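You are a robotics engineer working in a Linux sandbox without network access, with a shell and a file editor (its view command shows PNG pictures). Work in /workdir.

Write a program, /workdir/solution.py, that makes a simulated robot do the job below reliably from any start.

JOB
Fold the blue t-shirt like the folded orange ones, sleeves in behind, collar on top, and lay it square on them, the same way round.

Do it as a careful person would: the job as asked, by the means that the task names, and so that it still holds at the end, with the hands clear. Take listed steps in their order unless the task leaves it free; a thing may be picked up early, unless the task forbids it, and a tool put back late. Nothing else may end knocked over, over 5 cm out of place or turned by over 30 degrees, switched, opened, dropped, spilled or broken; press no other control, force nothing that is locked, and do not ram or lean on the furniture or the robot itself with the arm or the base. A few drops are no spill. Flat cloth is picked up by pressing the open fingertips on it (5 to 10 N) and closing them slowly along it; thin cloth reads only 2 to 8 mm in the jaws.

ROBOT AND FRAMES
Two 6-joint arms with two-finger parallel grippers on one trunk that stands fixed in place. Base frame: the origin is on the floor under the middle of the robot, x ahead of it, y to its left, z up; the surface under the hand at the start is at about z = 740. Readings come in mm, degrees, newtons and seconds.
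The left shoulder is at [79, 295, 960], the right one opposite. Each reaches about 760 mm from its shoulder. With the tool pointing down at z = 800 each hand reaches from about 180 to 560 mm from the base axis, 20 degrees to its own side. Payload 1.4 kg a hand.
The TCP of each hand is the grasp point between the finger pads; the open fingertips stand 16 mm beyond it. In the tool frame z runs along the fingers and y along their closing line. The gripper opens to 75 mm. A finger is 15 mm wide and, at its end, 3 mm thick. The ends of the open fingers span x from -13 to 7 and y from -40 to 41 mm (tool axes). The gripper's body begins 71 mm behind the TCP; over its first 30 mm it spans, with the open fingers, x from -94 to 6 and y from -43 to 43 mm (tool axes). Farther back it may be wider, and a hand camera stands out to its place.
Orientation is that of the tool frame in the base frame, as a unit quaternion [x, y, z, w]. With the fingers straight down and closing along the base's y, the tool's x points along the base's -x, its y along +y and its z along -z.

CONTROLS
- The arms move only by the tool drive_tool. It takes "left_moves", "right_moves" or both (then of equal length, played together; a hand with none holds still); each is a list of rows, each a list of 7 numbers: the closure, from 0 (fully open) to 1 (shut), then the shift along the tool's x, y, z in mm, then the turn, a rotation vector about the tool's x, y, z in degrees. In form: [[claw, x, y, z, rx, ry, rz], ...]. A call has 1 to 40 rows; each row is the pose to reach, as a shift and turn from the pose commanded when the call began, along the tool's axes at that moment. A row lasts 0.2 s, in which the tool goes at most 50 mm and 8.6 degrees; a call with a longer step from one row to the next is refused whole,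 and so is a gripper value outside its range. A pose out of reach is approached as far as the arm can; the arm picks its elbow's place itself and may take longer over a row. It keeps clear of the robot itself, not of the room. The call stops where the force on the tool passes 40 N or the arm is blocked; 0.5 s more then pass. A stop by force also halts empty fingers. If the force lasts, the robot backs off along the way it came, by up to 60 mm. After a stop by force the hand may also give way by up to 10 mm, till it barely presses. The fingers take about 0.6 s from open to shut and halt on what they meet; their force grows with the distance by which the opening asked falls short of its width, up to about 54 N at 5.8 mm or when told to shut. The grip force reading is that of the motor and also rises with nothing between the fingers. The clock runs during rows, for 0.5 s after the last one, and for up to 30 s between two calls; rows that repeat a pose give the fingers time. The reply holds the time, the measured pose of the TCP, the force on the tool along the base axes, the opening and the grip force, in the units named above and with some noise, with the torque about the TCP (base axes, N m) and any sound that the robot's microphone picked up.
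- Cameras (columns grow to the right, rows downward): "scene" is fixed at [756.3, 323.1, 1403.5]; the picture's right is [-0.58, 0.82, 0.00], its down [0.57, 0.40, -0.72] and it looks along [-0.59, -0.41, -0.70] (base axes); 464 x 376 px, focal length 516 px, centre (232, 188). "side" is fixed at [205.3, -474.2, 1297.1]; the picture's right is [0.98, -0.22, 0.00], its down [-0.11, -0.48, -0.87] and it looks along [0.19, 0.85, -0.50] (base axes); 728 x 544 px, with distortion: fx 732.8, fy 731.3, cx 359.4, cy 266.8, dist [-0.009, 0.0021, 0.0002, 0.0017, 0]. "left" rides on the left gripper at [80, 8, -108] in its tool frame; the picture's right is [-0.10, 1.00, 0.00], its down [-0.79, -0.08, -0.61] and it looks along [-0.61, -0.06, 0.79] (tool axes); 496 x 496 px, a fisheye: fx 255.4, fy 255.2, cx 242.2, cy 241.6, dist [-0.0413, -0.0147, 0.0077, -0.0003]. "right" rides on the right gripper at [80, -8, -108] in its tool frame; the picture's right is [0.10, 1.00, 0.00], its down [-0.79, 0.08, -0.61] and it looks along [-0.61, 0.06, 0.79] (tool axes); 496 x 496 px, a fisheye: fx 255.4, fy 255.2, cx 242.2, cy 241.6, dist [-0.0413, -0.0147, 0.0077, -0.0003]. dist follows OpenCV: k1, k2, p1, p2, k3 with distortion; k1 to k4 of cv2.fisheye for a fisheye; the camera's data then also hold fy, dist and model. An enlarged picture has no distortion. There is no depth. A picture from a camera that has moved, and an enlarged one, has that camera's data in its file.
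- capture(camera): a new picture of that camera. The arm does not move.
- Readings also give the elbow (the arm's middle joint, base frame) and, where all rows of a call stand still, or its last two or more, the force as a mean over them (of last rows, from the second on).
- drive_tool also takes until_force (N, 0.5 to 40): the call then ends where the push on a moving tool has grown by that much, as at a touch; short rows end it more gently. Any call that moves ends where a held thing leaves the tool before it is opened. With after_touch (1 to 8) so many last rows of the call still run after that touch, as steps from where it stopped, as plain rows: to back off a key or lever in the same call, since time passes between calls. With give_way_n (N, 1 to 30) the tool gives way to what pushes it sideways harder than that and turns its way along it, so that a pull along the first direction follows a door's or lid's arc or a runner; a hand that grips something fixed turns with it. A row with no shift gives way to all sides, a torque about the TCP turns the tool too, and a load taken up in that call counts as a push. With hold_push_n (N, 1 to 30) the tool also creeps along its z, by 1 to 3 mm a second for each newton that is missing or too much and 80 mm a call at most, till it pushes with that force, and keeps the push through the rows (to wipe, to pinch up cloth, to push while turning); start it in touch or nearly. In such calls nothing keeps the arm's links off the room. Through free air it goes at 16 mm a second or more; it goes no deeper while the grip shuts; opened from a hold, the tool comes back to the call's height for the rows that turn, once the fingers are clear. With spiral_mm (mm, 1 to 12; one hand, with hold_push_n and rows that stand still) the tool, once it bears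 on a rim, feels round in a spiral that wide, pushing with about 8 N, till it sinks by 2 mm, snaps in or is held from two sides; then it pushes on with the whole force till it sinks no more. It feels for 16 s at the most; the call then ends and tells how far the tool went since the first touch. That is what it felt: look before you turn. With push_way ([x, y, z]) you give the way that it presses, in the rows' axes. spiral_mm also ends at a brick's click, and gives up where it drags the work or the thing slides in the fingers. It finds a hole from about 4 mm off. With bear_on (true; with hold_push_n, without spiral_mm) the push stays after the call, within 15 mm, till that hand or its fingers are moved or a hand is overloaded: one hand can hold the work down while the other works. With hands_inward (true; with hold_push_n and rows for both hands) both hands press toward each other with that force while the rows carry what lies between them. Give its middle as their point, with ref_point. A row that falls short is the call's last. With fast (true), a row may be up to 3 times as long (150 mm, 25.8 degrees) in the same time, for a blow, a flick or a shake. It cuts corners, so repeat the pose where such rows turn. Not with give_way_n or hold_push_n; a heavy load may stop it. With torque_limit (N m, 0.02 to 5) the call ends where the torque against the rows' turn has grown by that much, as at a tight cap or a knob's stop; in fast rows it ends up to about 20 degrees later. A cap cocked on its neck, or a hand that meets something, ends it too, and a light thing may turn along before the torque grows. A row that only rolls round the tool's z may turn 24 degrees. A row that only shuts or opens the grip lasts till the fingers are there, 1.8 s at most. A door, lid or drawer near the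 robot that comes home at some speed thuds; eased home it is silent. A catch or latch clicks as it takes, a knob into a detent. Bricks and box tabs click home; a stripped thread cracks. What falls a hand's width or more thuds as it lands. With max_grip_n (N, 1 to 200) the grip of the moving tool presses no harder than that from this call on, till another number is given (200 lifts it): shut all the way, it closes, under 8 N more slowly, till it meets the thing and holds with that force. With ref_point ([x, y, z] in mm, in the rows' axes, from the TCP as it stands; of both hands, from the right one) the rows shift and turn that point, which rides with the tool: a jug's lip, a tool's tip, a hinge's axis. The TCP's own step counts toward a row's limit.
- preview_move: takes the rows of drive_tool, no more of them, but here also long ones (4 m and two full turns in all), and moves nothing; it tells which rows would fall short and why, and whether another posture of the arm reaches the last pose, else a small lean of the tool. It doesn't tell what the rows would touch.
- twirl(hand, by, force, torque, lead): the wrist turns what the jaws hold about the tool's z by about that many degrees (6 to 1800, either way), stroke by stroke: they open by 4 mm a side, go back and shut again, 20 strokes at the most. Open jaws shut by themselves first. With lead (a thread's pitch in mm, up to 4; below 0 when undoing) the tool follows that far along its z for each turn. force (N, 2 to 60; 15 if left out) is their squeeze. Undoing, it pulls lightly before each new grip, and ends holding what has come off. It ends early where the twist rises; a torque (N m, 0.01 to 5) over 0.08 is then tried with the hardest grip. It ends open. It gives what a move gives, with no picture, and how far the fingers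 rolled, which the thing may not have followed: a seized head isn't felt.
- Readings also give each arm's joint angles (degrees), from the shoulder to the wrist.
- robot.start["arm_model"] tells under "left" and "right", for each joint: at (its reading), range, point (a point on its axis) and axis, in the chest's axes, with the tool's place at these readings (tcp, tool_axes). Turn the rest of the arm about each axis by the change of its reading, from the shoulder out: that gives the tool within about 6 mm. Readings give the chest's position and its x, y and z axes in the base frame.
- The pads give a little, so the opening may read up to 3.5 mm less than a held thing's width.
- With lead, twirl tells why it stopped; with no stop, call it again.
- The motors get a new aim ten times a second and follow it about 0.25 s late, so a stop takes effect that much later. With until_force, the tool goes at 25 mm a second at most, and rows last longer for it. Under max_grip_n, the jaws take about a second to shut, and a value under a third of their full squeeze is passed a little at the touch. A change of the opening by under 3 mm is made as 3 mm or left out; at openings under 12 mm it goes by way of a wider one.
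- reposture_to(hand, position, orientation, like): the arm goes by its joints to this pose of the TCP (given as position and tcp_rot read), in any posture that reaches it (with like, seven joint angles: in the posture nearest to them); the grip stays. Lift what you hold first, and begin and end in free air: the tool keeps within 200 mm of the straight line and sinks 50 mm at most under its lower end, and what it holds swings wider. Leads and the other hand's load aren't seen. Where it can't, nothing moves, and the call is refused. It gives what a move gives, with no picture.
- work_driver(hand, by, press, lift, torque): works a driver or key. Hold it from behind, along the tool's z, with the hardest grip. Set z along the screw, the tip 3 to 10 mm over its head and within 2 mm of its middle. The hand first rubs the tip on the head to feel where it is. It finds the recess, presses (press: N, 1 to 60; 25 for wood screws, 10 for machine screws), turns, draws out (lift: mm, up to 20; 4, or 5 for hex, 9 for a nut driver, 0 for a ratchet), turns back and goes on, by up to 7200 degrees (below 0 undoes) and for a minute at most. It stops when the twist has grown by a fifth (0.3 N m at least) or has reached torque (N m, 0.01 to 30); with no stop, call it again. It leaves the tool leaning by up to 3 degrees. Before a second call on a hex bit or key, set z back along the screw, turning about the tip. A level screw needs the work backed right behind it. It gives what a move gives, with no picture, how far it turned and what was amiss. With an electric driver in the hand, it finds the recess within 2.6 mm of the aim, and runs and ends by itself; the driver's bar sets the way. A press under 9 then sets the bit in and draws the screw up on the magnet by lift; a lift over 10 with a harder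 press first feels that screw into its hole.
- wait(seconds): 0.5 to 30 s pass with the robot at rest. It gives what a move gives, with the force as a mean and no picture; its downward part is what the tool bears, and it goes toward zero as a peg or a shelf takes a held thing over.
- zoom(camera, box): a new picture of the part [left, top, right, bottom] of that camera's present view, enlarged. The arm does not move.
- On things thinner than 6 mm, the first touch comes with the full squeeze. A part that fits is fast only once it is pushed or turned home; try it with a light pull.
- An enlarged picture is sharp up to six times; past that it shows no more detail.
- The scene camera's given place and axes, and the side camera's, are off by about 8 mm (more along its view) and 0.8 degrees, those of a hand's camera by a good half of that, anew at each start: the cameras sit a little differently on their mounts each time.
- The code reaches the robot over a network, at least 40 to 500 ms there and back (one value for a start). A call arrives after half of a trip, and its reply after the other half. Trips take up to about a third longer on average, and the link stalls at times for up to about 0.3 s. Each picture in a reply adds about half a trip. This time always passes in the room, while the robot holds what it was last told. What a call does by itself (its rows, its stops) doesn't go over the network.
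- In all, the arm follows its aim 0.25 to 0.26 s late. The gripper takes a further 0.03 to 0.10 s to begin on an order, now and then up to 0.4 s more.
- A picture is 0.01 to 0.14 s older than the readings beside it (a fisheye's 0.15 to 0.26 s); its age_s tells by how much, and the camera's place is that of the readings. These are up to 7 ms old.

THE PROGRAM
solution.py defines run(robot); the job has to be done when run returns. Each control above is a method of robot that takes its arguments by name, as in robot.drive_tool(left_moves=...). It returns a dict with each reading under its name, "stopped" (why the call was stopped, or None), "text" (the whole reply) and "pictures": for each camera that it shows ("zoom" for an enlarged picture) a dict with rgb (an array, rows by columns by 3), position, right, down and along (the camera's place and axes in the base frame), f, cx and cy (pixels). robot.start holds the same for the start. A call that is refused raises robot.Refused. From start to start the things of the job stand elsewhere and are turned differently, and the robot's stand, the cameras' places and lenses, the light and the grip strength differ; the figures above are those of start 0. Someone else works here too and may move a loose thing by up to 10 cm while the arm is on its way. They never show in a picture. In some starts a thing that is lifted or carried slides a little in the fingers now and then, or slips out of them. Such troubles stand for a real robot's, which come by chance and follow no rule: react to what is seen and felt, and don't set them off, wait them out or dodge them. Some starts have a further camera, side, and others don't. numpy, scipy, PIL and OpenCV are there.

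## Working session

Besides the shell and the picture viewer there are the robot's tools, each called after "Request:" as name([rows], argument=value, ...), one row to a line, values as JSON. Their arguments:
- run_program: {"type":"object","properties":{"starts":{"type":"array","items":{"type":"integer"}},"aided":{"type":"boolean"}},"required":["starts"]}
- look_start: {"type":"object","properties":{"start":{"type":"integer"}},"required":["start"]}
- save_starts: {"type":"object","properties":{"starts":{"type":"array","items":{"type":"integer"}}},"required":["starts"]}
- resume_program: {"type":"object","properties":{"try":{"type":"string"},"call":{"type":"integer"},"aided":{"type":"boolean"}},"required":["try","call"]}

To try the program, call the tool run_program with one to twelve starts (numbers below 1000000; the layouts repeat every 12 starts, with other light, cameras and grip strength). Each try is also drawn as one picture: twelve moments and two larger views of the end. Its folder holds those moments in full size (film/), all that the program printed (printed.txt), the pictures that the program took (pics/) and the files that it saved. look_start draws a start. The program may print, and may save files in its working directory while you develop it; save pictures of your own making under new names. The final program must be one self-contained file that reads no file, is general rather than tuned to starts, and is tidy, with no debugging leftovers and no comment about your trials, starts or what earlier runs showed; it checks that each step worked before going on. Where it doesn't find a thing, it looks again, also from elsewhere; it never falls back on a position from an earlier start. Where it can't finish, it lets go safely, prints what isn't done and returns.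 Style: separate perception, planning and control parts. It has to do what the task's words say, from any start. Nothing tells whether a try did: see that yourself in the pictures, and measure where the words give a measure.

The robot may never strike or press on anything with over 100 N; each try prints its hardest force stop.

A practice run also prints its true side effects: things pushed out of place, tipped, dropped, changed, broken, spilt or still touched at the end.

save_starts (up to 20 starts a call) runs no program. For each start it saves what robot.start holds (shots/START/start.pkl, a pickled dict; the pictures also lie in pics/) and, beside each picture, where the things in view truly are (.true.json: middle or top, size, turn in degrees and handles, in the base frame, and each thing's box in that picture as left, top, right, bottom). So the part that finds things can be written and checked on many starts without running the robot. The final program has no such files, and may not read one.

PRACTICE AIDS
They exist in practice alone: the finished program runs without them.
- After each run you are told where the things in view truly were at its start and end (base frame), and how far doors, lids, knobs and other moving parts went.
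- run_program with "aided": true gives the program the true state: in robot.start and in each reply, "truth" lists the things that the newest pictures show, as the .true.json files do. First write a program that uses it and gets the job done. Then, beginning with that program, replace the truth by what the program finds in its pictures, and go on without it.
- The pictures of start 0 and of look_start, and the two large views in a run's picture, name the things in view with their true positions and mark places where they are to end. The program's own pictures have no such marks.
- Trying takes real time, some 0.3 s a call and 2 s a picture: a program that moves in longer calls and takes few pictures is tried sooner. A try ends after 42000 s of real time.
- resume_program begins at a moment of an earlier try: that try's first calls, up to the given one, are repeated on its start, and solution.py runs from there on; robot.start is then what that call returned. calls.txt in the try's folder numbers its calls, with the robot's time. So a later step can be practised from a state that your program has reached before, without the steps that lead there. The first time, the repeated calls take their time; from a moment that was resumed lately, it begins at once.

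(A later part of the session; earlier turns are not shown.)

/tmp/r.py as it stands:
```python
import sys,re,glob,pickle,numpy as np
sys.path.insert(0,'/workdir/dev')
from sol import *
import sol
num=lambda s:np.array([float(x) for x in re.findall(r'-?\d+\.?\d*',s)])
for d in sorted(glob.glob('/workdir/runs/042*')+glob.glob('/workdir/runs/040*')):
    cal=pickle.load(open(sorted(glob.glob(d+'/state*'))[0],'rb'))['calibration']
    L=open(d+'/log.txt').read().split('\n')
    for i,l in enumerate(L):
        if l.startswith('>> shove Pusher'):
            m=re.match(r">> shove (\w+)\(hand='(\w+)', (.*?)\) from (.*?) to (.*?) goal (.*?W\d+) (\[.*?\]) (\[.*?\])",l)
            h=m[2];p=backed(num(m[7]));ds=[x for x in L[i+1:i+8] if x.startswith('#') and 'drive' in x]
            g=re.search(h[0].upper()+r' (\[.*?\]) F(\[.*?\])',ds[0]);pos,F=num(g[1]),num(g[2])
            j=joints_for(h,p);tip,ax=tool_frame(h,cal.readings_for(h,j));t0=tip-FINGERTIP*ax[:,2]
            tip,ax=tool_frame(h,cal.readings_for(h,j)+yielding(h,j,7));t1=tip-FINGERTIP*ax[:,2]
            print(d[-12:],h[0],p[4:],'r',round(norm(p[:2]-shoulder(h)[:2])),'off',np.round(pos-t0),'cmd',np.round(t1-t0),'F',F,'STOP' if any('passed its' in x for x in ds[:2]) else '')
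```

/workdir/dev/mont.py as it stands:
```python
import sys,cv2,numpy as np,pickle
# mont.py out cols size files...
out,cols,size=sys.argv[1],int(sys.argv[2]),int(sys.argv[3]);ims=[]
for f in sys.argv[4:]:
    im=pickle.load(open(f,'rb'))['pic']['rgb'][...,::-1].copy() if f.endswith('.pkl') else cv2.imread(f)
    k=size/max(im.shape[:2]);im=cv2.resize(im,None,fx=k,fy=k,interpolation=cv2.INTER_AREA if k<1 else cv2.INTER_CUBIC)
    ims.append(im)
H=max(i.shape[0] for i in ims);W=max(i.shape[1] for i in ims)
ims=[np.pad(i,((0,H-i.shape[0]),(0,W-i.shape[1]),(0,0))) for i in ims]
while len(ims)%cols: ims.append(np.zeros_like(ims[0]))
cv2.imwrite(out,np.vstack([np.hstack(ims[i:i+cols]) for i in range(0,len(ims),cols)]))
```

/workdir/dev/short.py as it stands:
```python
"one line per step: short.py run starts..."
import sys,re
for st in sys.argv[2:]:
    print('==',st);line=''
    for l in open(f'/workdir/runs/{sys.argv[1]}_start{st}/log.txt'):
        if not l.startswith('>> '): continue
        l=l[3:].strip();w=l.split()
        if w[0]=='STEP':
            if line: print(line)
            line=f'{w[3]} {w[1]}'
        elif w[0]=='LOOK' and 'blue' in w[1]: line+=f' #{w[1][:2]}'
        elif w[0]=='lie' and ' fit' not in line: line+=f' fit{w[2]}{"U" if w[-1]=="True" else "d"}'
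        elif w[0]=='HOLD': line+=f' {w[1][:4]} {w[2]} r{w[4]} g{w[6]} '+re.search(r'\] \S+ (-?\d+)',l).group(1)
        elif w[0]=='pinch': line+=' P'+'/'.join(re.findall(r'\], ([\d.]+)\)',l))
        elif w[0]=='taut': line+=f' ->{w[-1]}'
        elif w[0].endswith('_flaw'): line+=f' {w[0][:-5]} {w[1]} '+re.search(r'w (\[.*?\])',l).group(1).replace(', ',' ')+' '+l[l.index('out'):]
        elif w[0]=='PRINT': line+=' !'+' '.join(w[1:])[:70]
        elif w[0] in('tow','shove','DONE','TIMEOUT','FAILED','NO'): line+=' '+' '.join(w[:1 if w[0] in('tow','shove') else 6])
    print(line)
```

```bash
cd /workdir/dev; sed -i "s/+glob.glob('\/workdir\/runs\/040\*')//" /tmp/r.py; python3 /tmp/r.py; sed -n '/^def yielding/,/^def /p' ../src/a_base.py; grep -n "^CREEP\|CREEP =" ../src/*.py
```

```text
042_start120 r [-12.  10.] r 518 off [-4. -2. -7.] cmd [-17.  -2. -31.] F [-12.   8.   7.] 
042_start120 r [-14.   0.] r 480 off [-3.  2. -5.] cmd [-10.   3. -27.] F [3. 1. 6.] 
042_start121 r [-14.   0.] r 441 off [ 0. -2.  0.] cmd [ -4.  -5. -24.] F [-7.  5.  8.] 
042_start121 r [-14.   0.] r 398 off [-1.  2.  1.] cmd [ -9.   3. -20.] F [0. 1. 8.] 
042_start122 r [-8.  0.] r 483 off [-4. -1. -3.] cmd [-12.   0. -25.] F [ 5. -5.  5.] 
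042_start122 r [-14.   0.] r 483 off [-3.  3. -2.] cmd [-12.   0. -27.] F [6. 6. 6.] 
042_start125 r [-12. -22.] r 575 off [-3. -3. -3.] cmd [-31. -15. -43.] F [-4. -4. 10.] 
042_start125 r [-12. -22.] r 569 off [-6. -3. -2.] cmd [-31. -16. -42.] F [5. 4. 7.] 
042_start126 r [-12.  22.] r 549 off [-2.  2. -3.] cmd [-22.   7. -36.] F [-9.  9.  8.] 
042_start126 r [-12.  22.] r 538 off [-2.  1. -3.] cmd [-21.   2. -34.] F [10. -8.  3.] 
042_start126 r [-14.   0.] r 460 off [-4.  2. -3.] cmd [-14.   2. -25.] F [-8. -5.  8.] 
042_start127 r [-14.   0.] r 434 off [-1. -2.  2.] cmd [ -8.  -2. -23.] F [ 6. -8.  8.] 
042_start127 r [-14.   0.] r 427 off [-1.  2.  2.] cmd [ -8.   3. -22.] F [-4. -5.  9.] 
042_start128 r [-12.  22.] r 381 off [-0.  1.  7.] cmd [  6.  28. -21.] F [ 0.  4. 17.] STOP
042_start128 r [-12.  10.] r 407 off [-1.  3.  8.] cmd [  3.  23. -20.] F [-1.  1. 14.] STOP
042_start128 r [-12.  22.] r 390 off [2. 1. 7.] cmd [  6.  29. -22.] F [-1.  3. 17.] STOP
042_start131 r [-14.   0.] r 502 off [-4. -1. -7.] cmd [-17.  -2. -28.] F [-8.  5.  6.] 
042_start131 l [-12. -33.] r 544 off [-5.  2. -8.] cmd [-37.  14. -46.] F [-4. -1.  8.] 
042_start131 l [-12. -10.] r 546 off [-4.  4. -6.] cmd [-18.  17. -35.] F [-11.   4.   7.] 
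042_start131 r [-12. -10.] r 373 off [-5. -1. -3.] cmd [-19.  -9. -18.] F [-6. -5.  9.] 
042_start136 r [-14.   0.] r 350 off [-5. -3. 17.] cmd [ -7.   1. -17.] F [-1.  0. 14.] 
042_start136 r [-14.   0.] r 235 off [-4. -5.  8.] cmd [ -8.  -2. -10.] F [-5.  2. 19.] STOP
042_start136 r [-14.   0.] r 232 off [3. 6. 8.] cmd [-8. -2. -9.] F [-5.  3. 20.] STOP
042_start136 r [-14.   0.] r 224 off [4. 6. 7.] cmd [-8. -2. -9.] F [-5.  2. 20.] STOP
042_start136 r [-14.   0.] r 223 off [-4. -4.  7.] cmd [-8. -2. -9.] F [-4.  2. 16.] STOP
042_start136 r [-14.   0.] r 225 off [2. 6. 7.] cmd [-8. -2. -9.] F [-8.  2. 22.] STOP
042_start136 r [-14.   0.] r 362 off [-0.  8.  7.] cmd [-14.  -1. -17.] F [ 0. -1.  6.] 
042_start137 r [-12. -22.] r 589 off [-2.  0.  1.] cmd [-29. -13. -43.] F [8. 7. 8.] 
042_start140 r [-12.  10.] r 389 off [-2.  0.  7.] cmd [  3.  22. -19.] F [-4.  1. 12.] 
042_start140 r [-12.  10.] r 461 off [-2. -0.  7.] cmd [ -5.  21. -24.] F [-2. -2.  9.] 
042_start140 r [-14.   0.] r 446 off [-0. -3.  5.] cmd [ -9.   3. -23.] F [  1. -10.   9.] 
042_start140 r [-12.  10.] r 404 off [-1. -2. -1.] cmd [-18.   5. -19.] F [ 2. -2.  9.] 
042_start140 r [-14.   0.] r 466 off [ -56. -135.  151.] cmd [-17.   0. -26.] F [-11.  -2.  -2.] 
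def yielding(hand, q, push):
    """By how much the soft joints must be overdriven for the fingertips to push down with `push` (N)."""
    points, axes = arm_chain(hand, q)
    pitch = axes[..., 0, :, 1]
    turns = np.stack([0 * pitch, pitch, pitch, pitch, SIDE[hand] * axes[..., 3, :, 0],
                      -SIDE[hand] * axes[..., 4, :, 2]], -2)
    levers = points[..., 4:, :] - points[..., [0, 0, 1, 2, 3, 3], :]
    return np.degrees((np.cross(levers, [0, 0, -push]) * turns).sum(-1) / 1000.0 / JOINT_STIFFNESS)
../src/e_legs.py:7:QUICK, BRISK, GENTLE, CREEP = 470.0, 235.0, 120.0, 47.0  # mm per second
../src/f_steps.py:9:FOLD_CREEP = np.array([6.0, 1.0])  # as a rule, a fold that is laid down comes to lie so far inside its pinches
```

```bash
cd /workdir/dev; python3 short.py 042 125 137 | cut -c1-170
```

```text
== 125
28 spread #02 shove
40 spread #04 shove
52 spread #06 shove
64 spread #08 shove
76 spread #10 shove NO ROOM point 5/11 R3 -4.0 !spread: the arms have no room for this move
86 spread #11 fit293d outl 7.6 r0 g0.0 171 P3.6/8.6 ->398
110 spread #12 fit288U outl 5.9 r0 g-0.0 398 P4.8/4.6 ->500
130 spread #13 fit188d hem 2.7 r0 g-0.0 289 P6.4/6.8 ->295
146 spread #14 fit414d seam 3.2 r1 g1.0 289 P7.4/4.4 ->308
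162 spread #15 fit455U outl 6.2 r3 g0.0 200 P6.2/4.4 ->252
180 spread #16 fit362d outl 6.2 r0 g-0.0 402 P4.2/5.6 ->510
200 spread #17 fit164d outl 6.7 r3 g-0.0 216 P4.4/4.2 ->234
216 spread #18 fit261d outl 8.0 r9 g0.0 303 P4.6/3.8 ->357
234 spread #19 fit181U outl 5.8 r4 g-0.0 287 P5.6/7.0 ->304
250 spread #20 fit304d outl 5.5 r1 g-0.0 337 P5.0/6.8 ->394
268 spread #21 fit165U NO HOLD
274 fetch P5.6
280 spread #22 fit367d hem 5.2 r0 g-0.0 312 P8.6/7.2 ->302
296 spread #23 fit420d seam 2.8 r0 g1.0 362 P3.2/3.2 ->408
314 spread #24 #25 #26 fit711U fold 0.4 r0 g1.0 407 P3.2/4.2
340 tuck #27 fit755U !flaws [0.3 0.8 0.4 0. 0.5] 2.0 -10.0 P6.0/6.2
350 halve #28 strip 0.88 [203 187 169 162 178] out 20 fill 0.85 print [69, -2] crease 0 P6.0/8.2
360 stack #29 packet 1.28 [177 195 203 204 211] out 9 fill 0.91 print [-35, 2] crease 56 shove
372 stack #31 packet 6.02 [176 196 203 204 211] out 10 fill 0.91 print [-36, 1] crease 31
378 spread shove
384 spread #33 shove
398 spread #35 fit95U outl 7.8 r1 g-0.0 164 P6.8/6.0 ->171
414 spread #36 fit260d NO HOLD
420 fetch P0.0 !spread: a pinch came up empty
426 spread #37 fit343d NO HOLD
432 fetch P4.4
438 spread #38 fit425d outl 7.5 r3 g0.0 415 P2.8/3.4 ->478
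456 spread #39 fit523d seam 2.0 r0 g1.0 370 P3.4/4.0 ->414
474 spread #40 fit272d hem 4.5 r1 g-0.0 311 P7.0/6.0 ->309
490 spread #41 fit584d seam 2.5 r0 g1.0 292 P7.6/4.2 ->300
506 spread #42 fit404d hem 3.3 r0 g-0.0 223 P7.6/6.6 ->240
522 spread #43 fit274U seam 2.5 r0 g1.0 374 P3.4/4.0 ->364
538 spread #44 #45 #46 fit549U fold 3.1 r0 g1.0 385 P3.4/3.6 ->433
568 tuck #47 fit641U !flaws [0.8 0.4 0.5 0.2 0.8] 0.0 -34.0
574 spread fit641U seam 2.7 r1 g1.0 404 P3.4/5.2 ->442
586 spread #48 fit530U fold 0.9 r0 g1.0 398 P6.2/4.0
600 tuck #49 fit704U !flaws [1.1 0.3 0.4 0.1 0.5] -8.0 -25.0
606 spread fit704U seam 2.5 r1 g1.0 410 P5.2/3.6 ->452
618 spread #50 fit531U fold 2.4 r0 g1.0 381 P5.2/6.8 ->430
636 tuck #51 fit734U !flaws [0.5 0.3 0.4 0.1 0.3] -10.0 6.0 P6.0/4.8
646 halve #52 strip 0.68 [202 187 179 181 182] out 13 fill 0.89 print [59, 17] crease 0 tow P2.4
656 halve #53 strip 0.81 [198 187 174 174 167] out 19 fill 0.85 print [63, 20] crease 81 P6.6/10.6
666 stack #54 packet 3.9 [206 207 220 225 178] out 8 fill 0.89 print [-48, 27] crease 312
672 spread fit219U outl 8.0 r2 g0.0 161 P5.0/7.4 ->158
682 spread #55 fit212U outl 6.5 r0 g0.0 192 P8.4/4.8 ->175
698 spread #56 fit262U outl 6.0 r0 g0.0 239 P7.2/4.8 ->310
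716 spread #57 fit111U hem 4.6 r0 g-0.0 235 P7.6/4.0 ->250
732 spread #58 fit378U seam 1.8 r0 g1.0 347 P3.6/4.0 !spread: right hand would fall short: row 2, 3 (row 2: the arm would me
743 spread #59 fit438U hem 3.1 r0 g-0.0 234 P6.8/6.8 ->251
759 spread #60 fit331U seam 2.0 r0 g1.0 350 P4.4/6.0 ->340
775 spread #61 #62 #63 fit614U seam 3.4 r3 g1.0 369 P7.0/3.6 ->424
805 spread #64 fit867U fold 0.0 r0 g1.0 410 P5.0/4.4
819 tuck #65 fit831U !flaws [ 0.8 0.4 0.4 0. -0. ] -4.0 4.0 P5.6/4.2
829 halve #66 strip 0.5 [205 193 184 186 196] out 12 fill 0.91 print [63, -10] crease 0 tow P2.2
839 halve #67 strip 0.42 [200 189 183 184 195] out 10 fill 0.92 print [64, -10] crease 0 P8.6/8.4
851 stack #68 packet 3.88 [195 207 218 224 218] out 8 fill 0.89 print [-47, 1] crease 0 TIMEOUT
== 137
28 spread #02 shove
40 spread #04 shove
52 spread #06 shove
64 spread #08 shove
76 spread #10 shove
88 spread #12 shove
100 spread #14 shove
112 spread #16 shove
124 spread #18 shove
136 spread #20 shove
148 spread #22 shove
162 spread #24 fit292d outl 7.6 r0 g0.0 172 P4.9/8.3 ->403
186 spread #25 fit167U hem 6.1 r3 g-0.0 230 P4.9/5.3 ->399
208 spread #26 fit702U hem 6.0 r4 g-0.0 214 P7.8/3.4 ->227
224 spread #27 fit464U seam 1.5 r0 g1.0 376 P3.9/3.4 ->369
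240 spread #28 #29 #30 fit581U fold 0.5 r0 g1.0 408 P3.4/3.6
266 tuck #31 fit838U !flaws [1. 0.8 0.2 0. 1.1] 5.0 -37.0
272 spread fit838U seam 1.5 r1 g1.0 399 P2.6/3.9 ->417
282 spread #32 #33 #34 fit729U fold 0.5 r0 g1.0 430 P2.7/3.4
308 tuck #35 fit821U !flaws [0.4 1.1 0.1 0. 0.4] -2.0 -22.0
314 spread fit821U seam 2.1 r1 g1.0 397 P3.1/4.4 ->416
324 spread #36 #37 #38 fit787U fold 1.1 r0 g1.0 429 P2.9/3.7
350 tuck #39 fit827U !flaws [0.4 0.9 0.1 0. 0.5] -6.0 -12.0 P5.4/4.2
360 halve #40 strip 0.65 [207 195 185 187 187] out 10 fill 0.91 print [67, -16] crease 6 P7.0/6.3
370 stack #41 packet 5.33 [190 197 201 204 196] out 5 fill 0.93 print [-49, -11] crease 44
376 spread fit99U outl 8.0 r0 g0.0 183 P7.5/6.8 ->171
386 spread #42 fit323d outl 7.1 r2 g0.0 163 P4.4/7.7 ->153
402 spread #43 fit167U outl 5.9 r0 g0.0 372 P10.2/5.1 ->373
418 spread #44 fit208U outl 5.0 r0 g0.0 330 P3.6/5.1 ->382
436 spread #45 fit92U outl 5.1 r1 g-0.0 316 P4.1/4.8 ->375
454 spread #46 fit434d seam 2.3 r0 g1.0 360 P3.6/4.1 ->428
472 spread #47 fit550U seam 3.2 r1 g1.0 393 P3.7/3.4 ->455
490 spread #48 #49 #50 fit682U fold 0.6 r0 g1.0 413 P4.8/4.8
516 tuck #51 fit687U !flaws [1.3 0.5 0.2 0.1 0.9] -0.0 -40.0
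522 spread fit687U seam 2.3 r1 g1.0 391 P3.9/3.4 ->444
534 spread #52 #53 #54 fit688U fold 0.6 r0 g1.0 421 P4.1/4.4
560 tuck #55 fit738U !flaws [1.3 0.9 0.1 0.1 0.7] -9.0 -32.0
566 spread fit738U seam 2.8 r1 g1.0 404 P4.2/3.1 ->448
578 spread #56 #57 #58 fit597U fold 1.4 r0 g1.0 411 P3.7/4.1
604 tuck #59 fit683U !flaws [1.4 1. 0.1 0.1 1. ] -16.0 -46.0
610 spread fit683U seam 2.2 r1 g1.0 399 P2.9/3.7 ->445
622 spread #60 #61 #62 fit673U fold 1.0 r0 g1.0 419 P3.6/4.2
648 tuck #63 fit641U !flaws [1.2 1. 0.2 0.2 0.5] -13.0 -63.0
654 spread fit641U seam 2.4 r1 g1.0 394 P3.2/3.4 ->412
664 spread #64 #65 #66 fit776U fold 1.0 r0 g1.0 427 P3.2/3.7
690 tuck #67 fit779U !flaws [1.3 0.9 0. 0. 1.3] -8.0 -51.0
696 spread fit779U seam 2.2 r1 g1.0 400 P2.4/2.9 ->441
708 spread #68 #69 #70 fit618U fold 1.3 r0 g1.0 414 P3.6/3.6
734 tuck #71 fit779U !flaws [1.1 0.9 0.1 0. 0.7] -11.0 -37.0
740 spread fit779U seam 2.1 r1 g1.0 399 P2.6/4.2 ->446
752 spread #72 #73 #74 fit609U fold 1.0 r0 g1.0 407 P4.4/4.4
778 tuck #75 fit763U !flaws [0.8 1.1 0.2 0. 0.9] -4.0 -43.0
784 spread fit763U seam 2.1 r1 g1.0 404 P2.7/4.1 ->446
796 spread #76 #77 #78 fit625U seam 3.2 r2 g1.0 413 P4.9/3.9 ->452
826 spread #79 fit673U seam 3.1 r2 g1.0 389 P2.9/3.1 ->438
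844 spread #80 #81 #82 fit545U fold 0.6 r0 g1.0 406 P3.7/5.3
870 tuck #83 fit734U !flaws [0.7 0.9 0.2 0. 0.4] 3.0 -42.0
876 spread fit734U seam 2.7 r1 g1.0 395 P2.6/4.1 ->441
888 spread #84 #85 #86 fit550U fold 0.7 r0 g1.0 403 P4.2/4.4
914 tuck #87 fit686U !flaws [1.3 0.8 0.1 0.1 0.9] -8.0 -66.0
920 spread fit686U seam 2.8 r1 g1.0 402 P5.4/3.2 ->419
930 spread #88 #89 #90 fit863U seam 3.2 r4 g1.0 420 P3.7/5.4 ->464
960 spread #91 fit879U seam 2.7 r1 g1.0 406 P5.3/3.4 ->423
976 spread #92 #93 #94 fit776U fold 0.3 r0 g1.0 421 P3.6/3.2
1002 tuck #95 fit871U !flaws [0.1 0.8 0.1 0. 0.6] 14.0 9.0 P4.4/3.2
1012 halve #96 strip 0.75 [199 197 195 193 194] out 7 fill 0.94 print [63, 9] crease 0 tow P2.4
1022 halve #97 strip 0.81 [201 193 194 183 203] out 10 fill 0.92 print [55, 20] crease 188 P9.9/9.7
1032 stack #98 packet 5.32 [202 207 234 252 207] out 26 fill 0.84 print [-57, 25] crease 206
1038 spread fit300U hem 5.7 r0 g0.0 199 P2.6/11.7 ->194
1048 spread #99 fit325d hem 4.7 r0 g0.0 254 P4.8/4.4 ->301
1066 spread #10 fit272U outl 6.6 r0 g0.0 234 P11.2/1.9 ->297
1084 spread #10 fit241U outl 7.3 r3 g0.0 198 P8.5/3.1 ->311 TIMEOUT
```

```bash
cd /workdir; python3 dev/mont.py /tmp/m.png 5 380 runs/042_start137/top_{02,27,30,31,34,39,40,41,58,59}_*blue.png runs/042_start125/top_{26,27,28,29,30,64,65,66,67,68}_*.png; grep -E ">> pile c" runs/042_start137/log.txt runs/042_start125/log.txt | cut -c13-; sed -n '/^def strip_flaw/,$p' src/c_tshirt.py
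```

```text
rt137/log.txt:>> pile c[607, 71] a30.8 L243 W221 slip [0, 0]
rt137/log.txt:>> pile c[608, 68] a30.5 L246 W217 slip [-5, -2]
rt137/log.txt:>> pile c[613, 54] a32.0 L243 W215 slip [-4, 2]
rt137/log.txt:>> pile c[617, 50] a31.2 L244 W215 slip [-5, 1]
rt137/log.txt:>> pile c[619, 51] a31.0 L244 W215 slip [-6, 1]
rt137/log.txt:>> pile c[625, 39] a30.3 L244 W217 slip [-5, -1]
rt137/log.txt:>> pile c[627, 37] a30.0 L245 W215 slip [-7, 0]
rt137/log.txt:>> pile c[628, 31] a29.7 L244 W216 slip [-6, -5]
rt137/log.txt:>> pile c[634, 14] a29.8 L242 W215 slip [-5, -5]
rt137/log.txt:>> pile c[659, -44] a30.9 L241 W218 slip [-4, -5]
rt137/log.txt:>> pile c[691, -108] a32.5 L242 W222 slip [-5, -8]
rt137/log.txt:>> pile c[767, -162] a43.8 L374 W284 slip [-18, -2]
rt125/log.txt:>> pile c[590, 72] a31.4 L236 W216 slip [0, 0]
rt125/log.txt:>> pile c[598, 58] a32.1 L241 W215 slip [-7, 1]
rt125/log.txt:>> pile c[613, 35] a35.9 L243 W214 slip [-7, 3]
rt125/log.txt:>> pile c[640, -31] a33.5 L237 W228 slip [-11, -13]
rt125/log.txt:>> pile c[675, -114] a45.0 L238 W233 slip [-10, -14]
rt125/log.txt:>> pile c[722, -143] a-45.8 L333 W347 slip [21, -160]
rt125/log.txt:>> pile c[672, -106] a44.2 L230 W236 slip [-6, -18]
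rt125/log.txt:>> pile c[741, -170] a44.2 L335 W269 slip [-3, -38]
def strip_flaw(survey, strip):
    """How far the shirt with both sides folded in is from being straight and even; one is as much as will do."""
    middles, across = [strip.point(share * strip.length, 0) for share in (-0.42, 0.0, 0.4)], left_of(strip.along)
    sides = np.array([middle + survey.shape.stretch(middle, across)[:, None] * across for middle in middles])
    misses = abs(norm(sides[:, 1] - sides[:, 0]) - [197, 183, 187]) * survey.borne(sides).all(1)
    return max(abs(strip.length - 467) / 38, *misses / [28, 16, 26],
               strip.outside(survey.outline).max() / 24, abs(strip.local(survey.print_centre)[1]) / 25)


def packet_flaw(survey, packet, pile):
    """Likewise for the folded shirt: its size against the pile's, what juts out or is missing, its print's place, creases."""
    size = np.ptp(survey.bounds(packet), axis=0)
    return max(*abs(size - [pile.length, pile.width]) / 24, packet.outside(survey.outline).max() / 15,
               (1 - survey.area / size.prod()) / 0.15, *abs(packet.local(survey.print_centre) - [-52, 0]) / 25,
               survey.crease_area(packet.point(packet.length / 2, 0)) / 400)


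def stack_flaw(survey, pile):
    """Likewise for how the folded shirt's edges lie to those of the pile."""
    return abs(survey.bounds(pile) - np.outer([-0.5, 0.5], [pile.length, pile.width])).max() / 22
```

View /tmp/m.png

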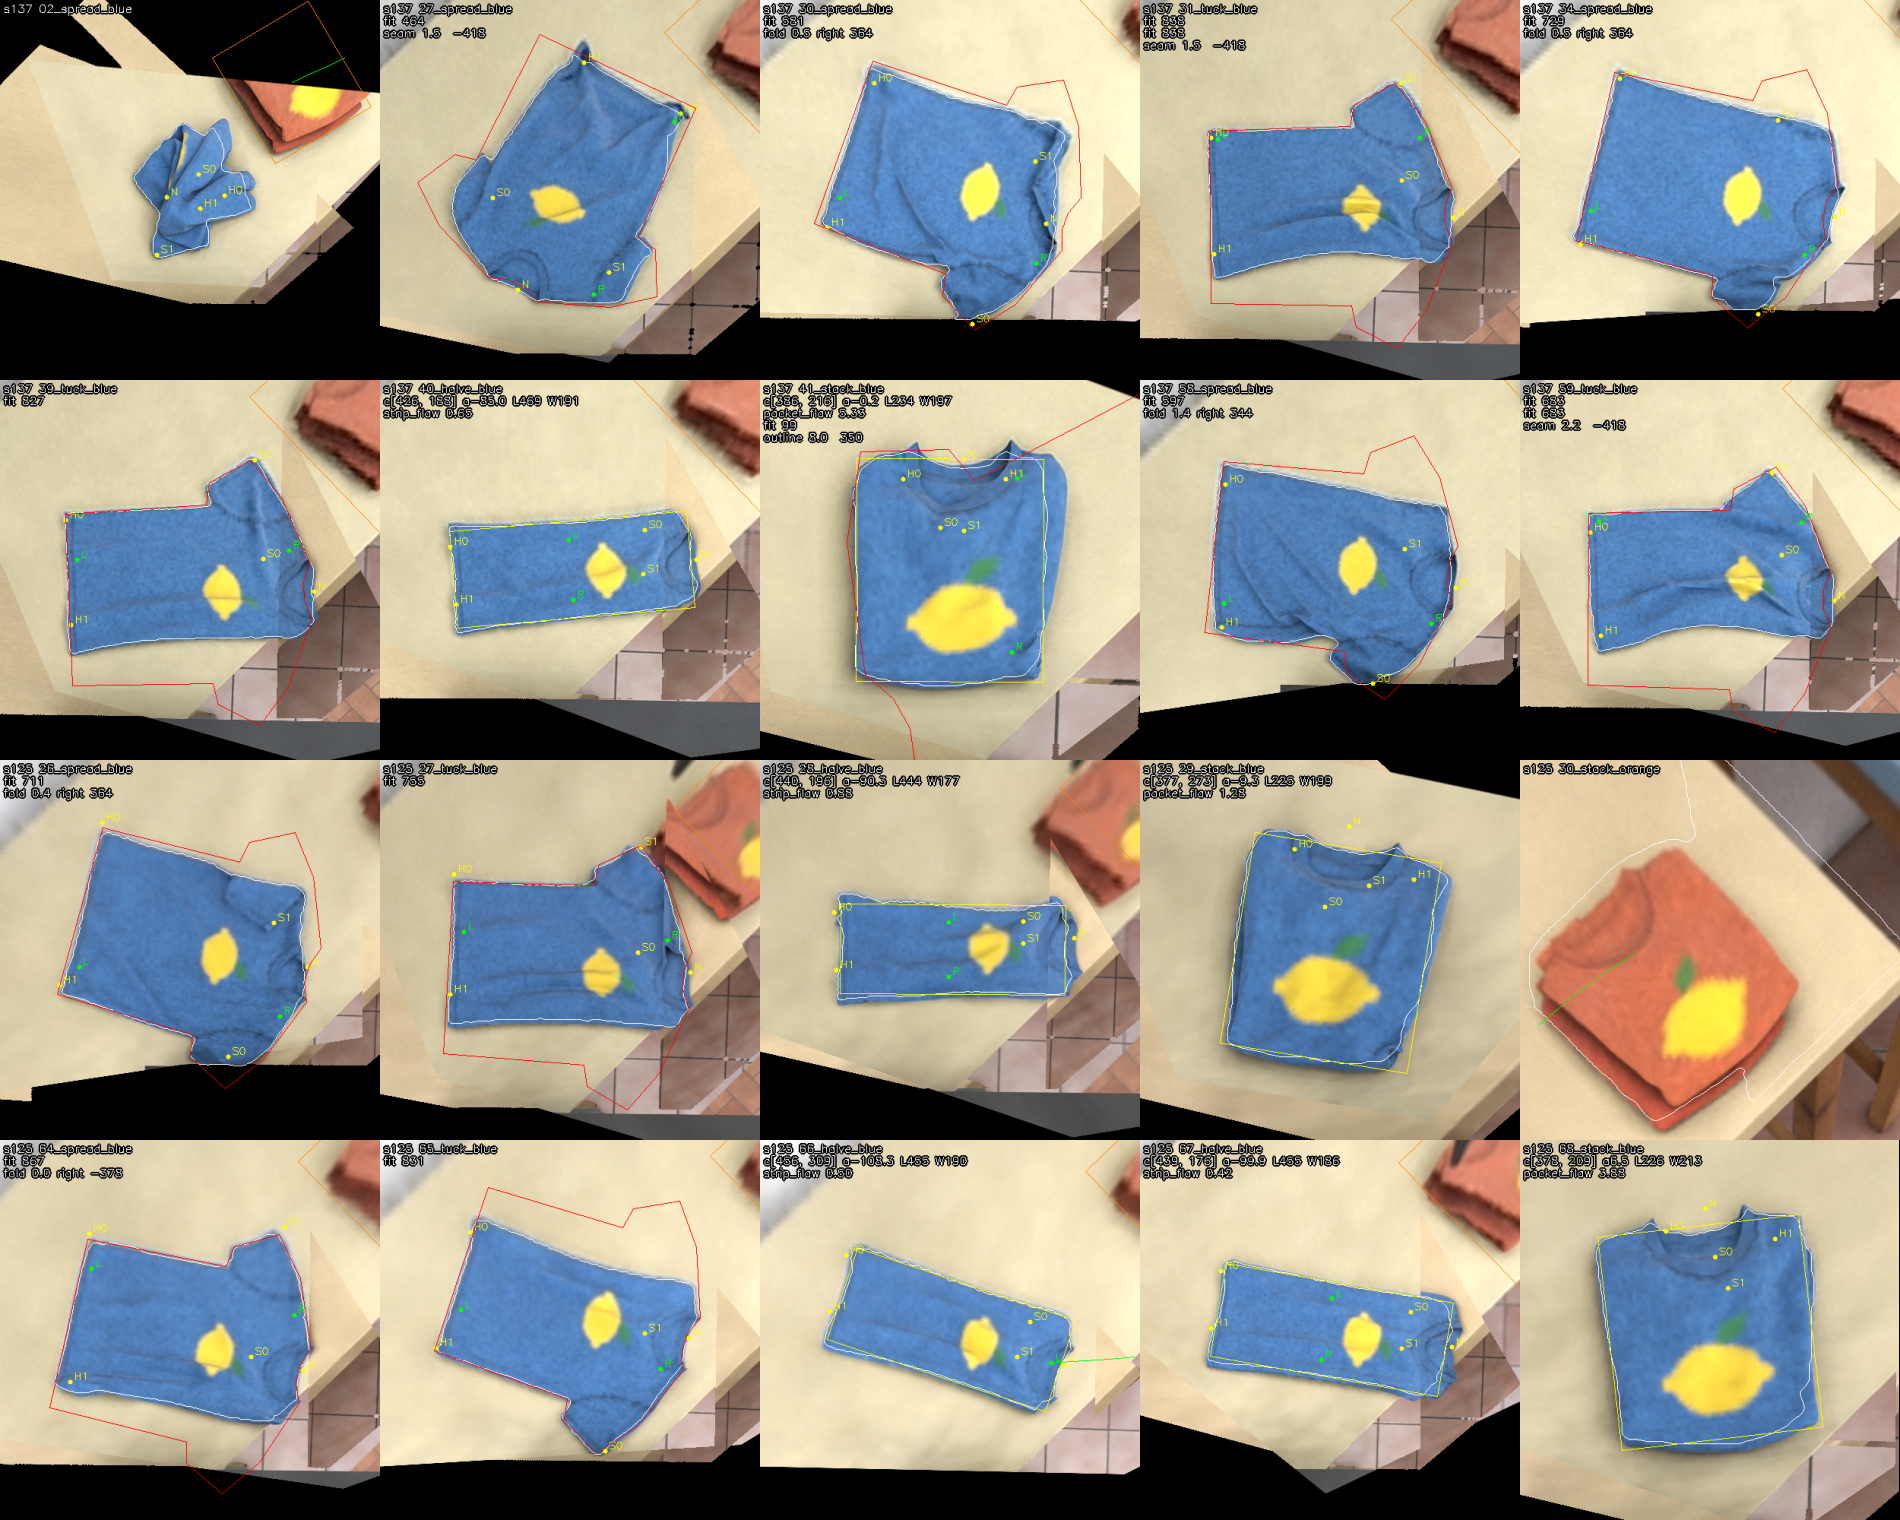

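```bash
cd /workdir/dev; python3 short.py 042 128 140 | cut -c1-150 | awk '{ if ($0 ~ /spread.*outl/ && $0 !~ /!/) printf "o"; else print }'
```

```text
== 128
ooo94 spread #07 fit448d hem 3.0 r0 g-0.0 245 P7.5/4.0 ->262
110 spread #08 fit501d seam 1.5 r0 g-1.0 401 P3.5/4.5 ->398
128 spread #09 fit396U hem 5.1 r1 g-0.0 275 P8.2/5.2 ->273
o160 spread #11 fit479U seam 4.8 r0 g-1.0 304 P5.2/4.5 ->319
176 spread #12 fit631U seam 4.1 r0 g-1.0 355 P3.5/6.5 ->453
196 spread #13 fit852U fold 0.1 r0 g-1.0 412 P5.0/3.2
210 tuck #14 fit672U !flaws [ 0.4 0.2 0.1 0. -0.2] 22.0 25.0
o226 spread #15 fit607U seam 2.3 r1 g-1.0 397 P4.0/2.2 ->446
244 spread #16 #17 #18 fit671U fold 0.3 r0 g-1.0 434 P4.8/5.2
270 tuck #19 fit793U !flaws [ 0.2 0.4 0.2 0. -0.4] -9.0 -60.0
276 spread fit793U seam 2.1 r1 g-1.0 399 P4.0/3.2 ->417
286 spread #20 #21 #22 fit638U fold 1.1 r0 g-1.0 404 P4.8/3.5
312 tuck #23 fit874U !flaws [0.4 0.4 0.1 0. 0.4] 0.0 -33.0
318 spread fit874U seam 2.1 r1 g-1.0 401 P4.8/3.2 ->418
328 spread #24 #25 #26 fit846U fold 1.0 r0 g-1.0 409 P4.2/4.2
354 tuck #27 fit865U !flaws [0.5 0.3 0.1 0. 0.6] -11.0 -3.0 P3.2/3.8
364 halve #28 strip 0.75 [202 194 195 192 206] out 11 fill 0.94 print [68, -1] crease 0 P7.5/7.0
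374 stack #29 packet 0.8 [188 206 214 215 216] out 6 fill 0.88 print [-52, -4] crease 62 shove !stack: stopped in row 7 (right hand): the force on the
390 stack #31 packet 0.76 [186 207 213 215 216] out 5 fill 0.89 print [-52, -4] crease 56 shove !stack: stopped in row 12 (right hand): the force on t
408 stack #33 packet 0.74 [187 210 215 215 218] out 6 fill 0.89 print [-52, -5] crease 69 shove !stack: stopped in row 8 (right hand): the force on th
ooo478 spread #38 fit320d NO HOLD
484 fetch P6.2
oo526 spread #41 fit234U hem 6.2 r1 g-0.0 208 P4.5/6.2 ->245
544 spread #42 fit400U seam 1.5 r0 g-1.0 394 P4.0/3.8 ->398
o578 spread #44 fit407d hem 4.7 r0 g-0.0 243 P3.8/4.0 ->290
596 spread #45 fit500U seam 1.9 r1 g-1.0 381 P3.5/4.0 ->370
o628 spread #47 fit340d hem 3.5 r0 g-0.0 211 P5.0/5.2 ->249
646 spread #48 fit493d seam 1.5 r0 g-1.0 335 P3.5/3.8 ->323
oooo== 140
ooooo120 spread #08 fit682d hem 2.7 r0 g-0.0 295 P0.0/5.0 !spread: a pinch came up empty
130 spread #09 fit459d hem 3.0 r0 g-0.0 260 P3.8/5.7 ->263
146 spread #10 fit434d seam 1.5 r0 g-1.0 361 P4.2/2.7 ->348
ooo214 spread #14 fit306d seam 5.0 r1 g-1.0 367 P2.9/6.7 ->431
232 spread #15 fit558d seam 0.9 r0 g-1.0 383 P2.7/4.2 ->425
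250 spread #16 fit535d seam 2.5 r0 g-1.0 360 P2.7/4.4 ->413
268 spread #17 fit346U seam 4.7 r3 g-1.0 385 P3.6/3.4 ->436
286 spread #18 fit391U fold 2.3 r0 g-1.0 403 P4.8/5.9 ->441
304 tuck #19 fit519U !flaws [0.3 1. 1.1 0.2 0.8] -47.0 -36.0
310 spread fit519U fold 2.1 r0 g-1.0 404 P3.4/3.8 ->453
322 tuck #20 fit368U !flaws [0.5 0.9 1.1 0.4 0.3] -23.0 -8.0
328 spread fit368U fold 3.6 r1 g-1.0 391 P3.6/5.5 ->444
340 tuck #21 fit519U !flaws [0.3 0.4 0.4 0.2 0.3] -7.0 -4.0 P2.7/5.5
350 halve #22 strip 1.61 [203 186 181 183 195] out 18 fill 0.9 print [71, -40] crease 256
356 spread fit588U fold 1.3 r0 g-1.0 422 P3.1/6.7
364 tuck #23 fit572U !flaws [0.4 0.9 0.7 0.1 0.4] -60.0 -83.0
370 spread fit572U seam 2.5 r1 g-1.0 380 P2.9/4.6 ->431
382 spread #24 #25 #26 fit579U fold 1.1 r0 g-1.0 395 P3.6/6.3
408 tuck #27 fit778U !flaws [0.7 0.3 0.3 0. 0.8] -28.0 -13.0
414 spread fit778U seam 1.6 r1 g-1.0 392 P2.9/5.2 ->440
426 spread #28 #29 #30 fit522U fold 1.5 r0 g-1.0 395 P3.6/3.8
452 tuck #31 fit833U !flaws [0.8 0.2 0.2 0. 0.8] 2.0 -27.0
458 spread fit833U seam 2.1 r1 g-1.0 389 P2.7/4.0 ->432
470 spread #32 #33 #34 fit542U fold 1.3 r0 g-1.0 397 P5.0/5.5
496 tuck #35 fit794U !flaws [0.7 0.3 0.1 0. 0.6] -12.0 -16.0 P3.8/3.1
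506 halve #36 strip 0.56 [199 188 187 191 197] out 14 fill 0.92 print [59, -7] crease 0 P8.4/6.3
516 stack #37 packet 0.75 [199 201 216 222 213] out 9 fill 0.89 print [-52, -16] crease 25 shove
530 stack #39 packet 0.76 [199 200 216 222 211] out 9 fill 0.89 print [-53, -16] crease 31 shove
546 stack #41 packet 0.77 [199 202 216 222 210] out 9 fill 0.88 print [-53, -16] crease 44 shove
562 stack #43 packet 0.74 [201 203 217 222 212] out 8 fill 0.89 print [-52, -16] crease 56 shove
576 stack #45 packet 0.75 [200 200 214 220 206] out 9 fill 0.89 print [-53, -16] crease 44 P7.6/7.6
590 inspect #47 packet 1.16 [193 213 233 243 206] out 15 fill 0.85 print [-65, -16] crease 144 packet 1.03 [193 213 233 243 206] out 15 fill 0.85 prin
596 inspect #48 packet 1.15 [194 214 236 243 202] out 15 fill 0.85 print [-65, -16] crease 131 packet 1.03 [194 214 236 243 202] out 15 fill 0.85 prin
602 inspect #49 packet 1.16 [193 212 234 243 201] out 16 fill 0.84 print [-65, -16] crease 112 packet 1.06 [193 212 234 243 201] out 16 fill 0.84 prin
608 spread #50
614 fetch P6.3
620 spread #51 #52 shove
648 spread #55 #56 fit297U NO HOLD
660 fetch P9.0
668 spread #57 fit338d hem 4.9 r0 g0.0 275 P6.1/9.2 ->339
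686 spread #58 fit91d NO HOLD
692 fetch P5.0
oooo768 spread #63 fit367U hem 2.8 r0 g-0.0 289 P3.6/6.9 ->289
784 spread #64 fit677d seam 1.9 r2 g-1.0 370 P3.4/3.6 ->362 TIMEOUT
```

```bash
cd /workdir; sed -n '1,/^class Calibration/p' src/b_vision.py | sed -n '/def robot\|def blue\|def _\(hues\|shares\)/,/^class/p' | head -70; cat src/c_survey.py | sed -n '/^class Survey/,$p'
```

```text
    def blue(self):
        return (self.red_green + self.green_blue < -0.42) & (self.red_green < -0.2)

    def orange(self):
        return (self.red_green > 0.3) & (self.green_blue < 0.7) & (self.brightness > 25)

    def yellow(self):
        return (self.green_blue > 0.75) & (self.red_green > -0.05) & (self.red_green < 0.45)

    def to_blurred_edge(self, mask):
        """The mask, widened to where its colour has half faded into that around it."""
        inside, around = shrink(mask, 3), grow(mask, 9) & ~grow(mask, 5)
        if not inside.any() or not around.any():
            return mask
        tint = self.colour[..., 2] - self.colour[..., 0]
        own, other = np.median(tint[inside]), np.median(tint[around])
        return mask | (grow(hulls(mask), 4) & (abs(tint - own) < abs(tint - other)))

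    def print_on(self, cloth):
        """The yellow and green print, where it borders on this cloth and lies within its bounds."""
        green = (self.red_green < -0.2) & (self.green_blue > 0.05) & (self.brightness > 35)
        labels, _ = ndimage.label(grow(shrink(self.yellow() | green, 1), 3))
        return np.isin(labels, labels[(labels > 0) & grow(shrink(cloth, 2), 9)]) & hulls(grow(shrink(cloth, 1), 3))

    def robot(self):
        grey = (abs(self.red_green) < 0.16) & (abs(self.green_blue) < 0.14)
        return (grey & (self.brightness < 105)) | (self.brightness < 16)

    def white(self):
        return (abs(self.red_green) < 0.1) & (abs(self.green_blue) < 0.09)

    def table(self):
        """The largest smooth patch of the table's colour."""
        beige = ((self.green_blue > 0.13) & (self.green_blue < 0.5) & (self.red_green > -0.08)
                 & (self.red_green < 0.22) & (self.brightness > 85))
        core = largest_patch(shrink(beige, 4))
        if core.sum() < 1500:
            return np.zeros_like(core)
        logs = np.log(self.colour)
        slope = np.sqrt((cv2.Sobel(logs, -1, 1, 0) ** 2 + cv2.Sobel(logs, -1, 0, 1) ** 2).sum(2)) / 8
        alike = ((abs(self.red_green - np.median(self.red_green[core])) < 0.07)
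                 & (abs(self.green_blue - np.median(self.green_blue[core])) < 0.11)
                 & (self.brightness > 0.6 * np.median(self.brightness[core])) & (slope < 0.035))
        return largest_patch(grow(shrink(alike, 2), 2))


def disc(radius):
    return cv2.getStructuringElement(cv2.MORPH_ELLIPSE, (2 * radius + 1, 2 * radius + 1))


def grow(mask, radius):
    return cv2.dilate(mask.astype(np.uint8), disc(radius)) > 0


def shrink(mask, radius):
    return cv2.erode(mask.astype(np.uint8), disc(radius)) > 0


def largest_patch(mask):
    count, labels, stats, _ = cv2.connectedComponentsWithStats(mask.astype(np.uint8), connectivity=4)
    if count < 2:
        return np.zeros(mask.shape, bool)
    return labels == 1 + np.argmax(stats[1:, cv2.CC_STAT_AREA])


def from_border(mask):
    """The patches of the mask that reach in from its border."""
    return ~ndimage.binary_fill_holes(~mask)


class Survey:
    """What several pictures together show of the garment of one colour."""

    def __init__(self, pictures, table, colour, heights):
        self.table, corners = table, table.corners()
        self.grid = grid = Grid(np.maximum(corners.min(0) - 60, [-250, -1100]),
                                np.minimum(corners.max(0) + 60, [1100, 1100]), CELL)
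        covered, bare, yellow = np.zeros((3, *grid.shape))
        self.shadows = []
        for picture in pictures:
            cloth = colour(picture)
            printed = picture.print_on(cloth)
            cloth = ndimage.binary_fill_holes(shrink(grow(picture.to_blurred_edge(cloth) | printed, 3), 3))
            hidden = from_border(grow(shrink(picture.robot() & ~cloth, 2) | shrink(picture.white() & ~grow(cloth, 3), 4), 5))
            for height in heights:
                pixels = grid.pixels(picture, TABLE_Z + height)
                covered += sample(cloth, pixels) > 0.5
                bare += sample(~cloth & ~hidden, pixels) > 0.5
            pixels = grid.pixels(picture, TABLE_Z + heights[-1] + CROWN)
            yellow += sample(printed, pixels) > 0.5
            plain = sample(shrink(cloth, 2) & ~grow(printed, 3), pixels) > 0.9
            self.shadows.append(grid.points[shadow_lines(sample(picture.brightness, pixels), plain)])
        mask = (covered > 0) & (bare == 0) & (table.outside(grid.points) < (0 if heights == PILED else 50))
        self._describe(ndimage.binary_fill_holes(largest_patch(grow(shrink(mask, 1), 1))), yellow > 0)
        self.cut_off = (grow(self.mask, 2) & (covered + bare == 0)).sum() > 20

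    def _describe(self, mask, yellow):
        self.mask, printed = mask, mask & yellow
        self.area, self.print_area = mask.sum() * CELL ** 2, printed.sum() * CELL ** 2
        self.print_centre = self.grid.points[printed].mean(0) if printed.any() else None
        self.found = self.area > 8000
        if self.found:
            outline = self.grid.to_world(outer_contour(mask))
            outline = resample(ndimage.gaussian_filter1d(outline, 1.0, axis=0, mode="wrap"), OUTLINE_STEP)
            self.outline = outline if polygon_area(outline) > 0 else outline[::-1]
            self.centre = self.grid.points[mask].mean(0)
            self.shape = Shape(self.grid, mask)

    @property
    def face_up(self):
        return self.print_area > 500

    @property
    def plumpness(self):
        """One for a large round patch; little for a sliver of the floor beside the table, or a garment seen aslant."""
        return np.pi * self.shape.distance.min() ** 2 / max(self.area, 35e3)

    def borne(self, points):
        """Whether these points are over the table; beyond its edge cloth droops, and its outline tells nothing."""
        return self.table.outside(points) < -3

    def corners(self, span=10):
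        ahead = unit(np.roll(self.outline, -span, 0) - self.outline)
        behind = unit(self.outline - np.roll(self.outline, span, 0))
        turn = np.degrees(np.arctan2((left_of(behind) * ahead).sum(1), (behind * ahead).sum(1)))
        peaks = (turn > 30) & (turn == ndimage.maximum_filter1d(turn, 2 * span - 3, mode="wrap"))
        return [Corner(i, self.outline[i], unit(ahead[i] - behind[i]), turn[i]) for i in np.nonzero(peaks)[0]]

    def crease_area(self, seam):
        """The area of the dark lines well inside the outline and away from this seam, in the view that has least."""
        return CELL ** 2 * min(np.sum((self.shape.outside(dark) < -14) & (norm(dark - seam) > 75)) for dark in self.shadows)

    def box(self, up):
        """The rectangle that follows the outline most closely, its length running toward `up`."""
        rough, borne = Rectangle.around(self.outline).facing(up), self.borne(self.outline)
        x = least_squares(lambda x: Rectangle(x[:2], *x[2:]).outside(self.outline) * np.where(borne, 1.0, 0.05),
                          np.r_[rough.centre, rough.angle, rough.length - 5, rough.width - 5],
                          loss="soft_l1", f_scale=3.0).x
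        return Rectangle(x[:2], *x[2:])

    def frame(self, up):
        """That rectangle, drawn out to the tips of the collar."""
        box = self.box(up)
        low, high = -box.length / 2, box.local(self.outline)[:, 0].max()
        return Rectangle(box.point((low + high) / 2, 0), box.angle, high - low, box.width)

    def bounds(self, box):
        """How far the outline reaches in the axes of the box: backward and to the right, then ahead and to the left."""
        return np.percentile(box.local(self.outline), [1, 99], axis=0)
```

```bash
cd /workdir; python3 dev/mont.py /tmp/m.png 4 480 runs/042_start137/top_{35,51,67,87}_*blue.png runs/042_start128/top_{18,19,23,27}_*.png runs/042_start140/top_{30,31}_*.png runs/042_start121/top_{07,08}_*.png; grep -h -A12 "HOLD fold" runs/042_start{137,121,128}/log.txt | grep -E "HOLD|pinch|drive" | sed -E 's/real=[0-9\/]+//; s/\| first.*//; s/.fast.: //' | cut -c1-170 | awk 'NR<=7'; for s in 121 128; do grep -h -A10 "HOLD fold" runs/042_start$s/log.txt | grep -E "HOLD|pinch|drive" | sed -E 's/real=[0-9\/]+//; s/\| first.*//; s/.fast.: //' | cut -c1-170 | tail -7; done
```

```text
>> HOLD fold 0.5 rank 0 up 1.0 ['r'] gap 408 slack False lay [340, 200] 5.0 364 3.3 right 
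#260 drive_tool t=367.6  rows=19 {True} L [412, 547, 759] F[4, 3, 7] w3.4 R [286, 155, 764] F[-4, -8, 9] w3.6 
>> pinch ('l', [412, 543, 72, 0], 'err', [-1, 3, 1], 3.4) ('r', [283, 156, 72, 10], 'err', [0, 1, 7], 3.6)
#262 drive_tool t=370.2  rows=10 {True} L [474, 415, 1154] F[-2, 0, -4] w3.2 R [508, 3, 1158] F[-1, -1, 1] w3.4 
#264 drive_tool t=371.9  rows=5 {True} L [421, 410, 1162] F[2, -2, 5] w3.4 R [457, 1, 1158] F[7, 5, 8] w3.2 
#266 drive_tool t=378.8  rows=30 {True} L [267, 403, 853] F[-2, -1, -3] w40.1 R [310, -15, 855] F[4, 5, -1] w40.5 
#268 drive_tool t=381.0  rows=8 {True} L [275, 260, 1120] F[0, 1, -2] w40.1 R [250, -180, 1123] F[-1, 2, -1] w40.5 
>> HOLD fold 0.1 rank 0 up 1.0 ['r'] gap 416 slack False lay [340, 120] 10.0 364 1.6 right 
#124 drive_tool t=234.9  rows=19 {True} L [385, 392, 756] F[1, 0, 7] w5.5 R [322, -8, 760] F[-1, -2, 8] w4.9 
>> pinch ('l', [384, 390, -100, 0], 'err', [-4, -1, -1], 5.5) ('r', [314, -20, 80, 0], 'err', [1, 1, 3], 4.9)
#126 drive_tool t=238.3  rows=10 {True} L [458, 354, 1163] F[-8, 1, -11] w3.4 R [525, -52, 1169] F[-10, -6, -10] w3.4 
#128 drive_tool t=240.6  rows=5 {True} L [403, 340, 1169] F[1, 1, 6] w3.4 R [474, -66, 1166] F[1, 2, 0] w3.4 
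#130 drive_tool t=248.1  rows=30 {True} L [250, 318, 852] F[0, 0, -4] w39.5 R [331, -91, 854] F[-2, -2, -2] w40.3 
#132 drive_tool t=250.7  rows=6 {True} L [273, 229, 1123] F[-1, 1, -4] w39.5 R [254, -171, 1125] F[0, 0, -1] w40.3 
>> HOLD fold 1.0 rank 0 up -1.0 ['l'] gap 409 slack False lay [340, -200] 0.0 377 3.2 left 
#348 drive_tool t=487.7  rows=19 {True} L [240, -152, 767] F[3, -9, 9] w4.2 R [404, -524, 757] F[-2, 1, 6] w4.2 
>> pinch ('l', [241, -150, -66, 5], 'err', [-1, -2, 6], 4.2) ('r', [408, -524, -66, 0], 'err', [-2, -2, 1], 4.2)
#350 drive_tool t=490.6  rows=10 {True} L [498, 16, 1173] F[-4, 3, -5] w4.0 R [495, -398, 1169] F[-3, 1, -3] w4.2 
#352 drive_tool t=492.9  rows=7 {True} L [444, 12, 1177] F[7, -6, 7] w4.0 R [449, -399, 1176] F[7, -1, 6] w4.2 
#354 drive_tool t=499.9  rows=31 {True} L [286, 10, 856] F[0, 2, -3] w40.0 R [279, -410, 848] F[0, 2, -3] w40.2 
#356 drive_tool t=502.5  rows=8 {True} L [244, 175, 1119] F[0, 0, -2] w40.0 R [276, -258, 1118] F[1, -1, 0] w40.2 
```

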